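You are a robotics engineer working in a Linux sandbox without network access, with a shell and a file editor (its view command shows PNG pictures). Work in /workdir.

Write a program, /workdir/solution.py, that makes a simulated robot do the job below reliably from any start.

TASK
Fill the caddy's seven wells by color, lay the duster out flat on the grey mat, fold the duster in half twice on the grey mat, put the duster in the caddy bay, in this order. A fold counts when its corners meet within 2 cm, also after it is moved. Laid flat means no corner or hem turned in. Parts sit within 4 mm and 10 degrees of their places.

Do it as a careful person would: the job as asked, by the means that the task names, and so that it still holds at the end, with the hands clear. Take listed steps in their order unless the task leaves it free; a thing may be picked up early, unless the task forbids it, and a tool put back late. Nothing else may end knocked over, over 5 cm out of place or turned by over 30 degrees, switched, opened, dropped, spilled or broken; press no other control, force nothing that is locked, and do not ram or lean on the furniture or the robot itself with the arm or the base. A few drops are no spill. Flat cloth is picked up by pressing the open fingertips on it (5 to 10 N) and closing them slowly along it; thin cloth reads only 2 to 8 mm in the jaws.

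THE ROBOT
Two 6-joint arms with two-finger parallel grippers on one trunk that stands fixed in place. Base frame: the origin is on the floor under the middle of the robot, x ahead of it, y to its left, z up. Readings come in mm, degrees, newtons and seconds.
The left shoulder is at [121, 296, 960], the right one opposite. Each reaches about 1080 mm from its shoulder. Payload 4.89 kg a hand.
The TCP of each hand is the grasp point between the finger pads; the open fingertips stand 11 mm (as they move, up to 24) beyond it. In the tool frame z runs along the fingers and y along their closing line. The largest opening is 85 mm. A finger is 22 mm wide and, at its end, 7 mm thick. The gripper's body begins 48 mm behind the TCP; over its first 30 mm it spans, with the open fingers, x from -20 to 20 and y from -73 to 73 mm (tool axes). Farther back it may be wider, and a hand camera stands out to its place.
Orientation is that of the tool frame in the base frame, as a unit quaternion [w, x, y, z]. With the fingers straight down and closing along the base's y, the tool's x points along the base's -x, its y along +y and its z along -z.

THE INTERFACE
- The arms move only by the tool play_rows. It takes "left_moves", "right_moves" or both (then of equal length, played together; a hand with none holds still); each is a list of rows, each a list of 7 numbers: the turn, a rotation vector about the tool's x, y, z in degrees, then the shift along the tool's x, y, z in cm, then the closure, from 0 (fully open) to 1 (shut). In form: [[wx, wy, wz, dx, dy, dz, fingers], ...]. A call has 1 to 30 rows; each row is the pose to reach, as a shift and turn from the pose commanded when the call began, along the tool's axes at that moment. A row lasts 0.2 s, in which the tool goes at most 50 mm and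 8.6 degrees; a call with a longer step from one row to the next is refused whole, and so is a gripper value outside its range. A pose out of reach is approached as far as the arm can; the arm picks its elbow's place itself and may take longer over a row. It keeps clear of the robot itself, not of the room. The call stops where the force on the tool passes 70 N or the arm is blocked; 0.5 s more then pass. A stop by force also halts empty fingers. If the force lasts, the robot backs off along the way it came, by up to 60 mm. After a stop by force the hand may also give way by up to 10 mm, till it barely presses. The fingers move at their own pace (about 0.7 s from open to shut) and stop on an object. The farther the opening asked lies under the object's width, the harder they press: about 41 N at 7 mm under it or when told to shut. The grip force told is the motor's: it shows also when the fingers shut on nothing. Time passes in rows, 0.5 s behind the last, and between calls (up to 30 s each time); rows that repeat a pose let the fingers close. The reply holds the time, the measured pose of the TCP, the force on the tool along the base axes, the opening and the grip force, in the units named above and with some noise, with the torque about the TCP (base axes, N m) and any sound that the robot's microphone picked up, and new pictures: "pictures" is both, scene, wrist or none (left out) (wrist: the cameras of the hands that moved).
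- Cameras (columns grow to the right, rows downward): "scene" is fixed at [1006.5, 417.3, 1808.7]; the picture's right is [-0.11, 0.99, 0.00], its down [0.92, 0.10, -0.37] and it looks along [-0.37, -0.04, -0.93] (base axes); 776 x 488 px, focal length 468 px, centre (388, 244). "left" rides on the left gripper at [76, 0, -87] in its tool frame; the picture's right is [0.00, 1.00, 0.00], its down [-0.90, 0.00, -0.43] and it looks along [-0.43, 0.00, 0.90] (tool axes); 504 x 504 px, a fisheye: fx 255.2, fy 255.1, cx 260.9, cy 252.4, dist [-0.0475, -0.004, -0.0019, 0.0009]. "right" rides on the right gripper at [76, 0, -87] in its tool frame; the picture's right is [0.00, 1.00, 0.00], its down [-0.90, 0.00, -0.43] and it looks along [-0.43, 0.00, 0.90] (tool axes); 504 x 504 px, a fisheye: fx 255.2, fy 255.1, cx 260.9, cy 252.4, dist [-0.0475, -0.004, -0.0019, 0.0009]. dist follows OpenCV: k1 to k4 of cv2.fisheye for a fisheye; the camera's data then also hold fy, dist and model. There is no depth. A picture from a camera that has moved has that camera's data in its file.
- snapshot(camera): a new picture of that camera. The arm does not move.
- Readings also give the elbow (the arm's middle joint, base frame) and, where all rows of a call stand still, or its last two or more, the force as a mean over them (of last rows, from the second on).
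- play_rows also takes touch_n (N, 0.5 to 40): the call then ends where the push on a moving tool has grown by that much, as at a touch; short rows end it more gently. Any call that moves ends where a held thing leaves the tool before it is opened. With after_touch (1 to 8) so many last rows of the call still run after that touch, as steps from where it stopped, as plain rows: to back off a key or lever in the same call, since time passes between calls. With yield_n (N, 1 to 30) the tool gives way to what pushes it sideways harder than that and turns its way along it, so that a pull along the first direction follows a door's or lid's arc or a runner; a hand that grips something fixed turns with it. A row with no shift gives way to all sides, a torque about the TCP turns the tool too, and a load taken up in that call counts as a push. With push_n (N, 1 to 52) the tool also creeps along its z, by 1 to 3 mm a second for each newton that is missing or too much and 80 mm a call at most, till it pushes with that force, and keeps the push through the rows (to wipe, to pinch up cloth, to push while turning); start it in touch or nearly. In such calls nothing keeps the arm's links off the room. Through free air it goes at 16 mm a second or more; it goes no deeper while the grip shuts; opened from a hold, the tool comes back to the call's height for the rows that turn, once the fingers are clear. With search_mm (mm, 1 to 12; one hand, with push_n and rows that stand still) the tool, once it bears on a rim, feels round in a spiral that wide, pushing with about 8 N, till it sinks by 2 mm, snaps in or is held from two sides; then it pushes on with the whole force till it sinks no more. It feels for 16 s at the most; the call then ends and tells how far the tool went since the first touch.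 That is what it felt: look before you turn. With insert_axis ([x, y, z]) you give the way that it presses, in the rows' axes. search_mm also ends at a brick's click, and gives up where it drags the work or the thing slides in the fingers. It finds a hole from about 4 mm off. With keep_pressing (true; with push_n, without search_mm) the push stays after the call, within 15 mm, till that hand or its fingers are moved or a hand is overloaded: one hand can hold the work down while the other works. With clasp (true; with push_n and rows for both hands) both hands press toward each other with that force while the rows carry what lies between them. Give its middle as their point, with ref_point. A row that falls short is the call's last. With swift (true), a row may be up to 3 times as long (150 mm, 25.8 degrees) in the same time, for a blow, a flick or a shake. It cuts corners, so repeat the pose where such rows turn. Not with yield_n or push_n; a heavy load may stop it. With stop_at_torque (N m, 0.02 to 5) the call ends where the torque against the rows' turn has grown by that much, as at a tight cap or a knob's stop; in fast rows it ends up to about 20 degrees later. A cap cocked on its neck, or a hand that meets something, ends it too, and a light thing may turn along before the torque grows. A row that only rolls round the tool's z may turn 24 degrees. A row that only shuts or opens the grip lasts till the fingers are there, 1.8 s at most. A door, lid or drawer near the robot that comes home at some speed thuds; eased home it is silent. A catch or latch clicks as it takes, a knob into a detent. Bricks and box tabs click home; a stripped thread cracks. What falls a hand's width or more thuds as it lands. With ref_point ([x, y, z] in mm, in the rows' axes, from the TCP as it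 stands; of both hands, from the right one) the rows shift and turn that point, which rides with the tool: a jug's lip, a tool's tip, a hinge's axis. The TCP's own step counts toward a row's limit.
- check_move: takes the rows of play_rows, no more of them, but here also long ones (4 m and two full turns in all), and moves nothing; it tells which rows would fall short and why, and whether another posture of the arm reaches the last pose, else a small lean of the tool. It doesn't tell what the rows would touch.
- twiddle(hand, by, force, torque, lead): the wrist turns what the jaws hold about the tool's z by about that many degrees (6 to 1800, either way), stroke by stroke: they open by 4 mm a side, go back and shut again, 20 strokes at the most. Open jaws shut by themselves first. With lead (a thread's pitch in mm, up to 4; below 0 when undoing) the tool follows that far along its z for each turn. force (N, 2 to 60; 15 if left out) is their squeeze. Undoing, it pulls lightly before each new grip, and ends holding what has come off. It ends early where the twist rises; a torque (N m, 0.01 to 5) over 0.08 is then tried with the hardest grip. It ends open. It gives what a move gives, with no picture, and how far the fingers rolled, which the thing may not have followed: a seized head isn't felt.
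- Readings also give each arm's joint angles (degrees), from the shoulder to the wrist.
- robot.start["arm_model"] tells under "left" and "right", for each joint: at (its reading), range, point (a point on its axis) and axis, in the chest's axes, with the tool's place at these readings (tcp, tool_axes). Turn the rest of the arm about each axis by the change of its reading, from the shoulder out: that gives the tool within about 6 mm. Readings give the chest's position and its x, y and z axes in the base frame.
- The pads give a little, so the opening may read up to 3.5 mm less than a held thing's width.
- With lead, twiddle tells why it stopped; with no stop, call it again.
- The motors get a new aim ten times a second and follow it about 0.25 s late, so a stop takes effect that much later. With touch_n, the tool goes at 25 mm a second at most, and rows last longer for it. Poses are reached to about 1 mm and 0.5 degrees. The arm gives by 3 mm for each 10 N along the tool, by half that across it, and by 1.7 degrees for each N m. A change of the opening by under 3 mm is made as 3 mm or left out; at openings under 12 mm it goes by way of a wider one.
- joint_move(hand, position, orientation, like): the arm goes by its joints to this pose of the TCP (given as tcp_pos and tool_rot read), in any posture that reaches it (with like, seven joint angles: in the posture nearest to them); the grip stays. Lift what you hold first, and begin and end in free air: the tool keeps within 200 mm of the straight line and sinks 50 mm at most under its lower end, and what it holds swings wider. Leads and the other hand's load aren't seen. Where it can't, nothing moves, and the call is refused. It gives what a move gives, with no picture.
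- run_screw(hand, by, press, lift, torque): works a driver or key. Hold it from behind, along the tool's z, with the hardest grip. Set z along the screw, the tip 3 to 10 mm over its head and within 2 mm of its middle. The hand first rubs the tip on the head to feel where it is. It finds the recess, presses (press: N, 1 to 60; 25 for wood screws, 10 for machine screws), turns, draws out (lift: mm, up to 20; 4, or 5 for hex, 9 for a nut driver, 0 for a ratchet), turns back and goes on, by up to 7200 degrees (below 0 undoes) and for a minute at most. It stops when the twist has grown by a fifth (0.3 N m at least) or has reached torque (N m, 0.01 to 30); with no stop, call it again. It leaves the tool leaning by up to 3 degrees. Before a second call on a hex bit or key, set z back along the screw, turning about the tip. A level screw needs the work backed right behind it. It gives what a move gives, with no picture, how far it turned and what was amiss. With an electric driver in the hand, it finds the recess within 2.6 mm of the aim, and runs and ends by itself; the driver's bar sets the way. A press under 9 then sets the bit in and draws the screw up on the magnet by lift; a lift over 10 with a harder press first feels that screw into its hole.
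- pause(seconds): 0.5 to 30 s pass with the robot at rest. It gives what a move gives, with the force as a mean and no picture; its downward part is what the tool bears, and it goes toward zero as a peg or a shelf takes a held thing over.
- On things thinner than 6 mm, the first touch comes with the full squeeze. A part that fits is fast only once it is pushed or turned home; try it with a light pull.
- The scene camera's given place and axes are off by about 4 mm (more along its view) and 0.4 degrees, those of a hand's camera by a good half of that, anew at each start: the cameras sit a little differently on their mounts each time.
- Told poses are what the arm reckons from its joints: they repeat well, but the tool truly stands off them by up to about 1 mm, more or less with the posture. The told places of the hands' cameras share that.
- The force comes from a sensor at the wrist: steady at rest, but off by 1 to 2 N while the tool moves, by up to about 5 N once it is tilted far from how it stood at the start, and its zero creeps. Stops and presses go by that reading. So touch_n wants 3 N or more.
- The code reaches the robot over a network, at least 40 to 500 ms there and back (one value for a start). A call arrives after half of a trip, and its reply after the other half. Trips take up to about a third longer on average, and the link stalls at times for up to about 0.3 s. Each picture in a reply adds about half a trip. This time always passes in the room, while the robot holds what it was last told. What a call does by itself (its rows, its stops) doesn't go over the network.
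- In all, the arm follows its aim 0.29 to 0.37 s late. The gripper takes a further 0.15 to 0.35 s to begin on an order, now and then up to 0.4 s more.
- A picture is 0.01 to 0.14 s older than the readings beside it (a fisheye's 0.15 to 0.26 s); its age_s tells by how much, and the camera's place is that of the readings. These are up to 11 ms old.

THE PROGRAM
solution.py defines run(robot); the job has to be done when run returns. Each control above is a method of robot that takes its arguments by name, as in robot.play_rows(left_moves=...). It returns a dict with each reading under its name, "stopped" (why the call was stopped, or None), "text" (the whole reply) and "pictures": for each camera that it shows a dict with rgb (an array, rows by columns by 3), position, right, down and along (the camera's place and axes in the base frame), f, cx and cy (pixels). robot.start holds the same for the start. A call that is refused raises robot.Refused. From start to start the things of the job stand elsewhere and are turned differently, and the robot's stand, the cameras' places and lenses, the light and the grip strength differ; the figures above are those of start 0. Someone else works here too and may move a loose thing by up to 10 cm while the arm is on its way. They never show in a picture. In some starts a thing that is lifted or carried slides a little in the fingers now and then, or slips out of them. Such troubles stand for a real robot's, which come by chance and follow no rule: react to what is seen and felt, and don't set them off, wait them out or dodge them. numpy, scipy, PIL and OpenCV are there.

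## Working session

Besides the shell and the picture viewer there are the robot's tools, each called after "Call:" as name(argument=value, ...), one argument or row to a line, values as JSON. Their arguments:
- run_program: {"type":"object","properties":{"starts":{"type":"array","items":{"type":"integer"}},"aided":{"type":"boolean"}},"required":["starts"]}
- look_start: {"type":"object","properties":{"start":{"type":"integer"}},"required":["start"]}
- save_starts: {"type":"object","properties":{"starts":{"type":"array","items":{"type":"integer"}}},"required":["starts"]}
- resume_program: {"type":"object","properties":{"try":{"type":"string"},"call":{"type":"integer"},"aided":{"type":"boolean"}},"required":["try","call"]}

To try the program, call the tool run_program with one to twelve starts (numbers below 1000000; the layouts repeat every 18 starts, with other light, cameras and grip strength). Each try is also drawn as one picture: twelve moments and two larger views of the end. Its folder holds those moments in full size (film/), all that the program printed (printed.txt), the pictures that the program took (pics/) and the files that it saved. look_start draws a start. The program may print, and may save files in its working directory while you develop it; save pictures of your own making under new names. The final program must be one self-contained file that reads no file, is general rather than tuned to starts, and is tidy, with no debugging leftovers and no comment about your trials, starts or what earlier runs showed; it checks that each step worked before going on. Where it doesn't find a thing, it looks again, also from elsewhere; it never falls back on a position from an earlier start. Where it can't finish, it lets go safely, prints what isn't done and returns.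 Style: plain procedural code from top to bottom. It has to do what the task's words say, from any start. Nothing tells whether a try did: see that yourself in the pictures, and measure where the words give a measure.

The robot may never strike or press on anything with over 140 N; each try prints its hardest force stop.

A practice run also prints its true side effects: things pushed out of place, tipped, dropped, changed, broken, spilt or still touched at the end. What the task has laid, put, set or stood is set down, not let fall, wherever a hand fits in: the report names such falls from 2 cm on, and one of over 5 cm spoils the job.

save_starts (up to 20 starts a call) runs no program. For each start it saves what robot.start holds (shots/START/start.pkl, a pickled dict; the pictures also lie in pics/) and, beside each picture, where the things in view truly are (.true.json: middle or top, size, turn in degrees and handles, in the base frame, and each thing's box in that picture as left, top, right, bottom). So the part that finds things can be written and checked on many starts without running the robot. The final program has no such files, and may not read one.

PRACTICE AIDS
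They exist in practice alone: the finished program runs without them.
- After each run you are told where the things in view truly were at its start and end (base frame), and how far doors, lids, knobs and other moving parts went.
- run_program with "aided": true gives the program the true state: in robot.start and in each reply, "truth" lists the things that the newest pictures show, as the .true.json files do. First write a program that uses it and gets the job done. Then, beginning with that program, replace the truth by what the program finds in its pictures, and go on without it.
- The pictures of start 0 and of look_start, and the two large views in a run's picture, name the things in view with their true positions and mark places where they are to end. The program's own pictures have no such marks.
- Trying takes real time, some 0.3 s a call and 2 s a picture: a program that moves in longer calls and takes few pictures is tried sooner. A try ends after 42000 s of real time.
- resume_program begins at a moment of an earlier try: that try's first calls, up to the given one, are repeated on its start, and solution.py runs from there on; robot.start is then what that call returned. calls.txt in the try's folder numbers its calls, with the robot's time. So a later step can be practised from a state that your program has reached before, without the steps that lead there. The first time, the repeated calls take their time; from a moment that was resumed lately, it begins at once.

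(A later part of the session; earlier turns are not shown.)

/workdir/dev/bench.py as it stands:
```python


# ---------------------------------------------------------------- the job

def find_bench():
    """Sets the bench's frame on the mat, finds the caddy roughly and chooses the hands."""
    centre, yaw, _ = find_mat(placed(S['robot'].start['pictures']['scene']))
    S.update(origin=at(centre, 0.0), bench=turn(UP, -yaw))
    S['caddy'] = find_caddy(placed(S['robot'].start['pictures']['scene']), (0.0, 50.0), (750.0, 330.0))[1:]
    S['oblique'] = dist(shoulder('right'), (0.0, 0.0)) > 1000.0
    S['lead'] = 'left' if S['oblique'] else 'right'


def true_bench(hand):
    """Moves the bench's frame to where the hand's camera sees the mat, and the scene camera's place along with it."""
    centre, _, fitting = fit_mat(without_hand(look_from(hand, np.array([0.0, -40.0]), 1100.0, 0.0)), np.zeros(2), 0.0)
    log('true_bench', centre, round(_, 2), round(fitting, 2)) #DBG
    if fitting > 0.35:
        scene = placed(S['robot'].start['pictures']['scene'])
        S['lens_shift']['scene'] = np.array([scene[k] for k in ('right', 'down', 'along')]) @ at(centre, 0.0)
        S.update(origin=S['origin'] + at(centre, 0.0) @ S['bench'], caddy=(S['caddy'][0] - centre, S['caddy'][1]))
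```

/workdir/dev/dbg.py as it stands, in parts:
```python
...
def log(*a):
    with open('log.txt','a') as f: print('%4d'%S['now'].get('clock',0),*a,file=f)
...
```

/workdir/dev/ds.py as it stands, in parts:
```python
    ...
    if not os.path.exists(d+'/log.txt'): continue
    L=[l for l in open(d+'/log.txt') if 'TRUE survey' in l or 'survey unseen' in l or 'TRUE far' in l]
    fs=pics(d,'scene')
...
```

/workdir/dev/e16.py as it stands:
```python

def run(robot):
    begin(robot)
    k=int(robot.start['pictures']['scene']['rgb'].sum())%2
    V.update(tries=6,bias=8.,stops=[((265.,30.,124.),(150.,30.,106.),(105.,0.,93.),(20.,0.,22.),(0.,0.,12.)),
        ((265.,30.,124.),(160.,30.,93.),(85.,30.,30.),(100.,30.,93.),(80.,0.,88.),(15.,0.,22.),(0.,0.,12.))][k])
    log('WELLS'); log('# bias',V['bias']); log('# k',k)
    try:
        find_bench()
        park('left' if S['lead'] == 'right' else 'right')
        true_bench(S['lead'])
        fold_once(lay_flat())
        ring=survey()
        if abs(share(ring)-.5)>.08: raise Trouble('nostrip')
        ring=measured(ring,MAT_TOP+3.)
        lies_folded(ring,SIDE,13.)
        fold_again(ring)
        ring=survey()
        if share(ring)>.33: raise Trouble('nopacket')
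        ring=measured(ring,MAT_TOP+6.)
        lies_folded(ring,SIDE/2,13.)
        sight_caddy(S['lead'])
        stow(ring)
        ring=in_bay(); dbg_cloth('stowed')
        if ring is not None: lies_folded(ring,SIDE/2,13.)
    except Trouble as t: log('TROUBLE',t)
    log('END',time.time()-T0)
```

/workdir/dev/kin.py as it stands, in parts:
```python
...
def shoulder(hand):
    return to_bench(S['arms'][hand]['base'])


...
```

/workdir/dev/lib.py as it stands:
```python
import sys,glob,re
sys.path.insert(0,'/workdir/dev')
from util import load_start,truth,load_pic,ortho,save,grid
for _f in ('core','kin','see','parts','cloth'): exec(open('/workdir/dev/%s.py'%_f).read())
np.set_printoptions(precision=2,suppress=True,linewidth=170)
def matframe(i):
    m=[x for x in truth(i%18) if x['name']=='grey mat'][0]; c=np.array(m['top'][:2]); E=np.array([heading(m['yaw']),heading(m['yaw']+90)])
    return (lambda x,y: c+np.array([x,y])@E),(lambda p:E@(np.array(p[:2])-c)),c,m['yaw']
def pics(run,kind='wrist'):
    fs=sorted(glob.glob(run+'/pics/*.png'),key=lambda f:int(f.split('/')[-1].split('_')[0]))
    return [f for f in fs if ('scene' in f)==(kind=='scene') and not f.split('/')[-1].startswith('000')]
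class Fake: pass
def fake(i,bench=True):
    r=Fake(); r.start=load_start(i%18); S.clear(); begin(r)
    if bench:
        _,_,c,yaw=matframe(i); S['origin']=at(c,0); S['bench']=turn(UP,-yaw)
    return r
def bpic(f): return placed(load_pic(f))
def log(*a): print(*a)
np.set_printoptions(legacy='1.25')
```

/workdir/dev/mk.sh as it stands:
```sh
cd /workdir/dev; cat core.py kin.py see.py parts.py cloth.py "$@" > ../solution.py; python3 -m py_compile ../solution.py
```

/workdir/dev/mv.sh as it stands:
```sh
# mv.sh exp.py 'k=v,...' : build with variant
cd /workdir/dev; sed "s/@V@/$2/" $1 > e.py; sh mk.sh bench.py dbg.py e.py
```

Call:
resume_program(
  try="137_start158",
  call=91,
  aided=true,
)

```text
start 158: the program ran to its end; ended at 276 s after 16 calls; force stops 0; side effects: none; picture: runs/142_start158/film.png
truly, at the start (base frame, mm): paint pot middle [988.0, -287.0, 746.0], turned 8.0 degrees; paint pot middle [1055.0, -306.0, 746.0], turned -9.0 degrees; paint pot middle [923.0, -250.0, 746.0], turned -110.0 degrees; wax stick middle [827.0, -295.0, 745.0], turned -34.0 degrees; wax stick middle [942.0, -407.0, 745.0], turned 156.0 degrees; wax stick middle [900.0, -335.0, 745.0], turned -41.0 degrees; wax stick middle [866.0, -264.0, 745.0], turned -91.0 degrees; duster middle [675.0, -315.0, 734.0], its own corners [[666.0, -255.0, 721.0], [585.0, -308.0, 720.0], [796.0, -339.0, 721.0], [762.0, -219.0, 725.0]], 34% lying open; grey mat top [798.0, -25.0, 722.0], turned -90.0 degrees; caddy bay top [686.0, -533.0, 726.0], turned -90.0 degrees; touch-up caddy middle [748.0, -533.0, 738.0], turned -90.0 degrees; work shorts middle [768.0, 330.0, 746.0], its own corners (two of the hem, then the upper outer ends) [[845.0,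 302.0, 721.0], [668.0, 294.0, 721.0], [779.0, 334.0, 741.0], [789.0, 305.0, 748.0]], the middle of its top edge [840.0, 289.0, 744.0], 21% lying open
truly, at the end (base frame, mm): paint pot middle [988.0, -287.0, 746.0], turned 8.0 degrees; paint pot middle [1055.0, -306.0, 746.0], turned -9.0 degrees; paint pot middle [923.0, -250.0, 746.0], turned -110.0 degrees; wax stick middle [827.0, -295.0, 745.0], turned -34.0 degrees; wax stick middle [942.0, -407.0, 745.0], turned 156.0 degrees; wax stick middle [900.0, -335.0, 745.0], turned -41.0 degrees; wax stick middle [866.0, -264.0, 745.0], turned -91.0 degrees; duster middle [690.0, -535.0, 729.0], its own corners [[765.0, -475.0, 727.0], [761.0, -474.0, 729.0], [764.0, -468.0, 729.0], [760.0, -466.0, 733.0]], 26% lying open; grey mat top [798.0, -25.0, 722.0], turned -90.0 degrees; caddy bay top [686.0, -533.0, 726.0], turned -90.0 degrees; touch-up caddy middle [748.0, -533.0, 738.0], turned -90.0 degrees
```

```bash
cd /workdir/dev; cat > rr.sh <<'E'
cd /workdir/runs; for r in "$@"; do grep -h "  scooped\|TRUE scooped\|stowed\|SHORT\|LOST\|##" ${r}_*/log.txt | cut -c6-135 | sed 's/ open.*pairs/ pairs/; s/ w [0-9. ]*$//'; done
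E
sh rr.sh 139 140 141 142
```

```text
## {'s': 158, 'tries': [(30.0, 'base'), (30.0, 'base'), (36.0, 'base')], 'stow': 1}
  scooped 7.6 [-0.9 10.5 13.2] 
TRUE scooped (-21,-196,1) (-16,-197,4) (-20,-207,1) (-16,-203,10) top 27.0 pairs 10 all 12
TRUE stowed (451,-36,5) (449,-43,7) (441,-44,6) (439,-55,11) top 21.0 pairs 12 all 23
## {'s': 158, 'tries': [(30.0, 'lift')], 'stow': 1}
  scooped 3.6 [ 0.6  9.6 16.2] 
TRUE scooped (-21,-196,1) (-17,-195,4) (-22,-205,1) (-22,-204,9) top 20.0 pairs 8 all 11
TRUE stowed (448,-34,5) (444,-42,7) (443,-33,7) (439,-38,12) top 19.0 pairs 9 all 12
## {'s': 158, 'tries': [(30.0, 'roll')], 'stow': 1}
  scooped 10.8 [ 0.   9.7 14.5] 
TRUE scooped (-22,-201,1) (-18,-201,5) (-23,-212,1) (-22,-212,9) top 17.0 pairs 8 all 13
## {'s': 158, 'tries': [(22.0, 'base')], 'stow': 1}
  scooped 2.9 [-0.4  9.4 16.4] 
TRUE scooped (-20,-196,1) (-16,-194,6) (-22,-205,1) (-21,-208,8) top 16.0 pairs 7 all 14
TRUE stowed (450,-33,5) (449,-37,7) (443,-34,7) (441,-38,11) top 19.0 pairs 5 all 11
```

```bash
cd /workdir/dev; cat > cn.py <<'E'
# cn.py RUN start 'pattern' [index]: snapshot call nearest to a log line
import sys,re
d='/workdir/runs/%s_start%s/'%(sys.argv[1],sys.argv[2])
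t=float([l for l in open(d+'log.txt') if sys.argv[3] in l][int(sys.argv[4]) if len(sys.argv)>4 else -1].split()[0])
print(sys.argv[2],t,[l.split()[:2] for l in open(d+'calls.txt') if 'snapshot' in l and abs(float(l.split()[1])-t)<1.6])
E
for s in 160 155 151 150 157 156; do python3 cn.py 137 $s close; done; for s in 140 147 148; do python3 cn.py 136 $s close; done; sh mv.sh e18.py 's=160,tries=[(30.,"lift")],stow=1'
```

```text
160 258.0 [['89', '258.9']]
155 402.0 [['153', '403.0']]
151 379.0 [['147', '380.0']]
150 250.0 [['90', '251.0']]
157 349.0 [['122', '349.8']]
156 248.0 [['89', '249.1']]
140 233.0 [['86', '233.2']]
147 243.0 [['86', '243.9']]
148 271.0 [['88', '272.0']]
```

Call:
resume_program(
  try="137_start160",
  call=89,
  aided=true,
)

```text
start 160: the program ran to its end; ended at 278 s after 10 calls; force stops 0; side effects: none; picture: runs/143_start160/film.png
truly, at the start (base frame, mm): paint pot middle [891.0, -264.0, 746.0], turned 147.0 degrees; paint pot middle [972.0, -308.0, 746.0], turned -97.0 degrees; paint pot middle [1021.0, -219.0, 746.0], turned 138.0 degrees; wax stick middle [950.0, -381.0, 745.0], turned -38.0 degrees; wax stick middle [960.0, -441.0, 745.0], turned 1.0 degrees; wax stick middle [875.0, -202.0, 745.0], turned -125.0 degrees; wax stick middle [955.0, -223.0, 745.0], turned -73.0 degrees; duster middle [698.0, -271.0, 735.0], its own corners [[681.0, -230.0, 721.0], [599.0, -257.0, 721.0], [819.0, -298.0, 721.0], [796.0, -195.0, 721.0]], 33% lying open; grey mat top [798.0, 25.0, 722.0], turned -90.0 degrees; caddy bay top [686.0, -483.0, 726.0], turned -90.0 degrees; touch-up caddy middle [748.0, -483.0, 738.0], turned -90.0 degrees
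truly, at the end (base frame, mm): paint pot middle [891.0, -264.0, 746.0], turned 147.0 degrees; paint pot middle [972.0, -308.0, 746.0], turned -97.0 degrees; paint pot middle [1021.0, -219.0, 746.0], turned 138.0 degrees; wax stick middle [950.0, -381.0, 745.0], turned -38.0 degrees; wax stick middle [960.0, -441.0, 745.0], turned 1.0 degrees; wax stick middle [875.0, -202.0, 745.0], turned -125.0 degrees; wax stick middle [955.0, -223.0, 745.0], turned -73.0 degrees; duster middle [662.0, -23.0, 725.0], its own corners [[604.0, 52.0, 723.0], [610.0, 35.0, 724.0], [588.0, 42.0, 723.0], [591.0, 48.0, 723.0]], 25% lying open; grey mat top [798.0, 25.0, 722.0], turned -90.0 degrees; caddy bay top [686.0, -483.0, 726.0], turned -90.0 degrees; work shorts middle [768.0, 380.0, 746.0], its own corners (two of the hem, then the upper outer ends) [[845.0, 352.0, 721.0], [668.0, 344.0, 721.0], [779.0, 384.0, 741.0], [789.0, 355.0, 748.0]], the middle of its top edge [840.0, 339.0, 744.0], 21% lying open
```

```bash
cd /workdir/dev; sh mv.sh e18.py 's=160,tries=[(22.,"base")],stow=1'
```

```text
(no output)
```

Call:
resume_program(
  try="137_start160",
  call=89,
  aided=true,
)

```text
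start 160: the program ran to its end; ended at 295 s after 16 calls; force stops 0; side effects: none; picture: runs/144_start160/film.png
truly, at the start (base frame, mm): paint pot middle [891.0, -264.0, 746.0], turned 147.0 degrees; paint pot middle [972.0, -308.0, 746.0], turned -97.0 degrees; paint pot middle [1021.0, -219.0, 746.0], turned 138.0 degrees; wax stick middle [950.0, -381.0, 745.0], turned -38.0 degrees; wax stick middle [960.0, -441.0, 745.0], turned 1.0 degrees; wax stick middle [875.0, -202.0, 745.0], turned -125.0 degrees; wax stick middle [955.0, -223.0, 745.0], turned -73.0 degrees; duster middle [698.0, -271.0, 735.0], its own corners [[681.0, -230.0, 721.0], [599.0, -257.0, 721.0], [819.0, -298.0, 721.0], [796.0, -195.0, 721.0]], 33% lying open; grey mat top [798.0, 25.0, 722.0], turned -90.0 degrees; caddy bay top [686.0, -483.0, 726.0], turned -90.0 degrees; touch-up caddy middle [748.0, -483.0, 738.0], turned -90.0 degrees
truly, at the end (base frame, mm): paint pot middle [891.0, -264.0, 746.0], turned 147.0 degrees; paint pot middle [972.0, -308.0, 746.0], turned -97.0 degrees; paint pot middle [1021.0, -219.0, 746.0], turned 138.0 degrees; wax stick middle [950.0, -381.0, 745.0], turned -38.0 degrees; wax stick middle [960.0, -441.0, 745.0], turned 1.0 degrees; wax stick middle [875.0, -202.0, 745.0], turned -125.0 degrees; wax stick middle [955.0, -223.0, 745.0], turned -73.0 degrees; duster middle [685.0, -485.0, 729.0], its own corners [[759.0, -423.0, 727.0], [745.0, -429.0, 727.0], [754.0, -415.0, 727.0], [754.0, -414.0, 728.0]], 27% lying open; grey mat top [798.0, 25.0, 722.0], turned -90.0 degrees; caddy bay top [686.0, -483.0, 726.0], turned -90.0 degrees; touch-up caddy middle [748.0, -483.0, 738.0], turned -90.0 degrees
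```

```bash
cd /workdir/dev; ls ../runs | tail -3; sh rr.sh 143 144
```

```text
142_start158
143_start160
144_start160
## {'s': 160, 'tries': [(30.0, 'lift')], 'stow': 1}
  scooped 10.9 [ 1.3  7.2 17. ] 
TRUE scooped (-27,-194,1) (-11,-187,2) (-17,-210,1) (-23,-206,1) top 20.0 pairs 17 all 23
## {'s': 160, 'tries': [(22.0, 'base')], 'stow': 1}
  scooped 3.6 [ 2.7  8.7 15.6] 
TRUE scooped (-27,-194,1) (-11,-186,1) (-17,-211,1) (-23,-207,1) top 21.0 pairs 17 all 25
TRUE stowed (448,-39,5) (454,-53,5) (440,-44,5) (439,-44,6) top 19.0 pairs 15 all 17
```

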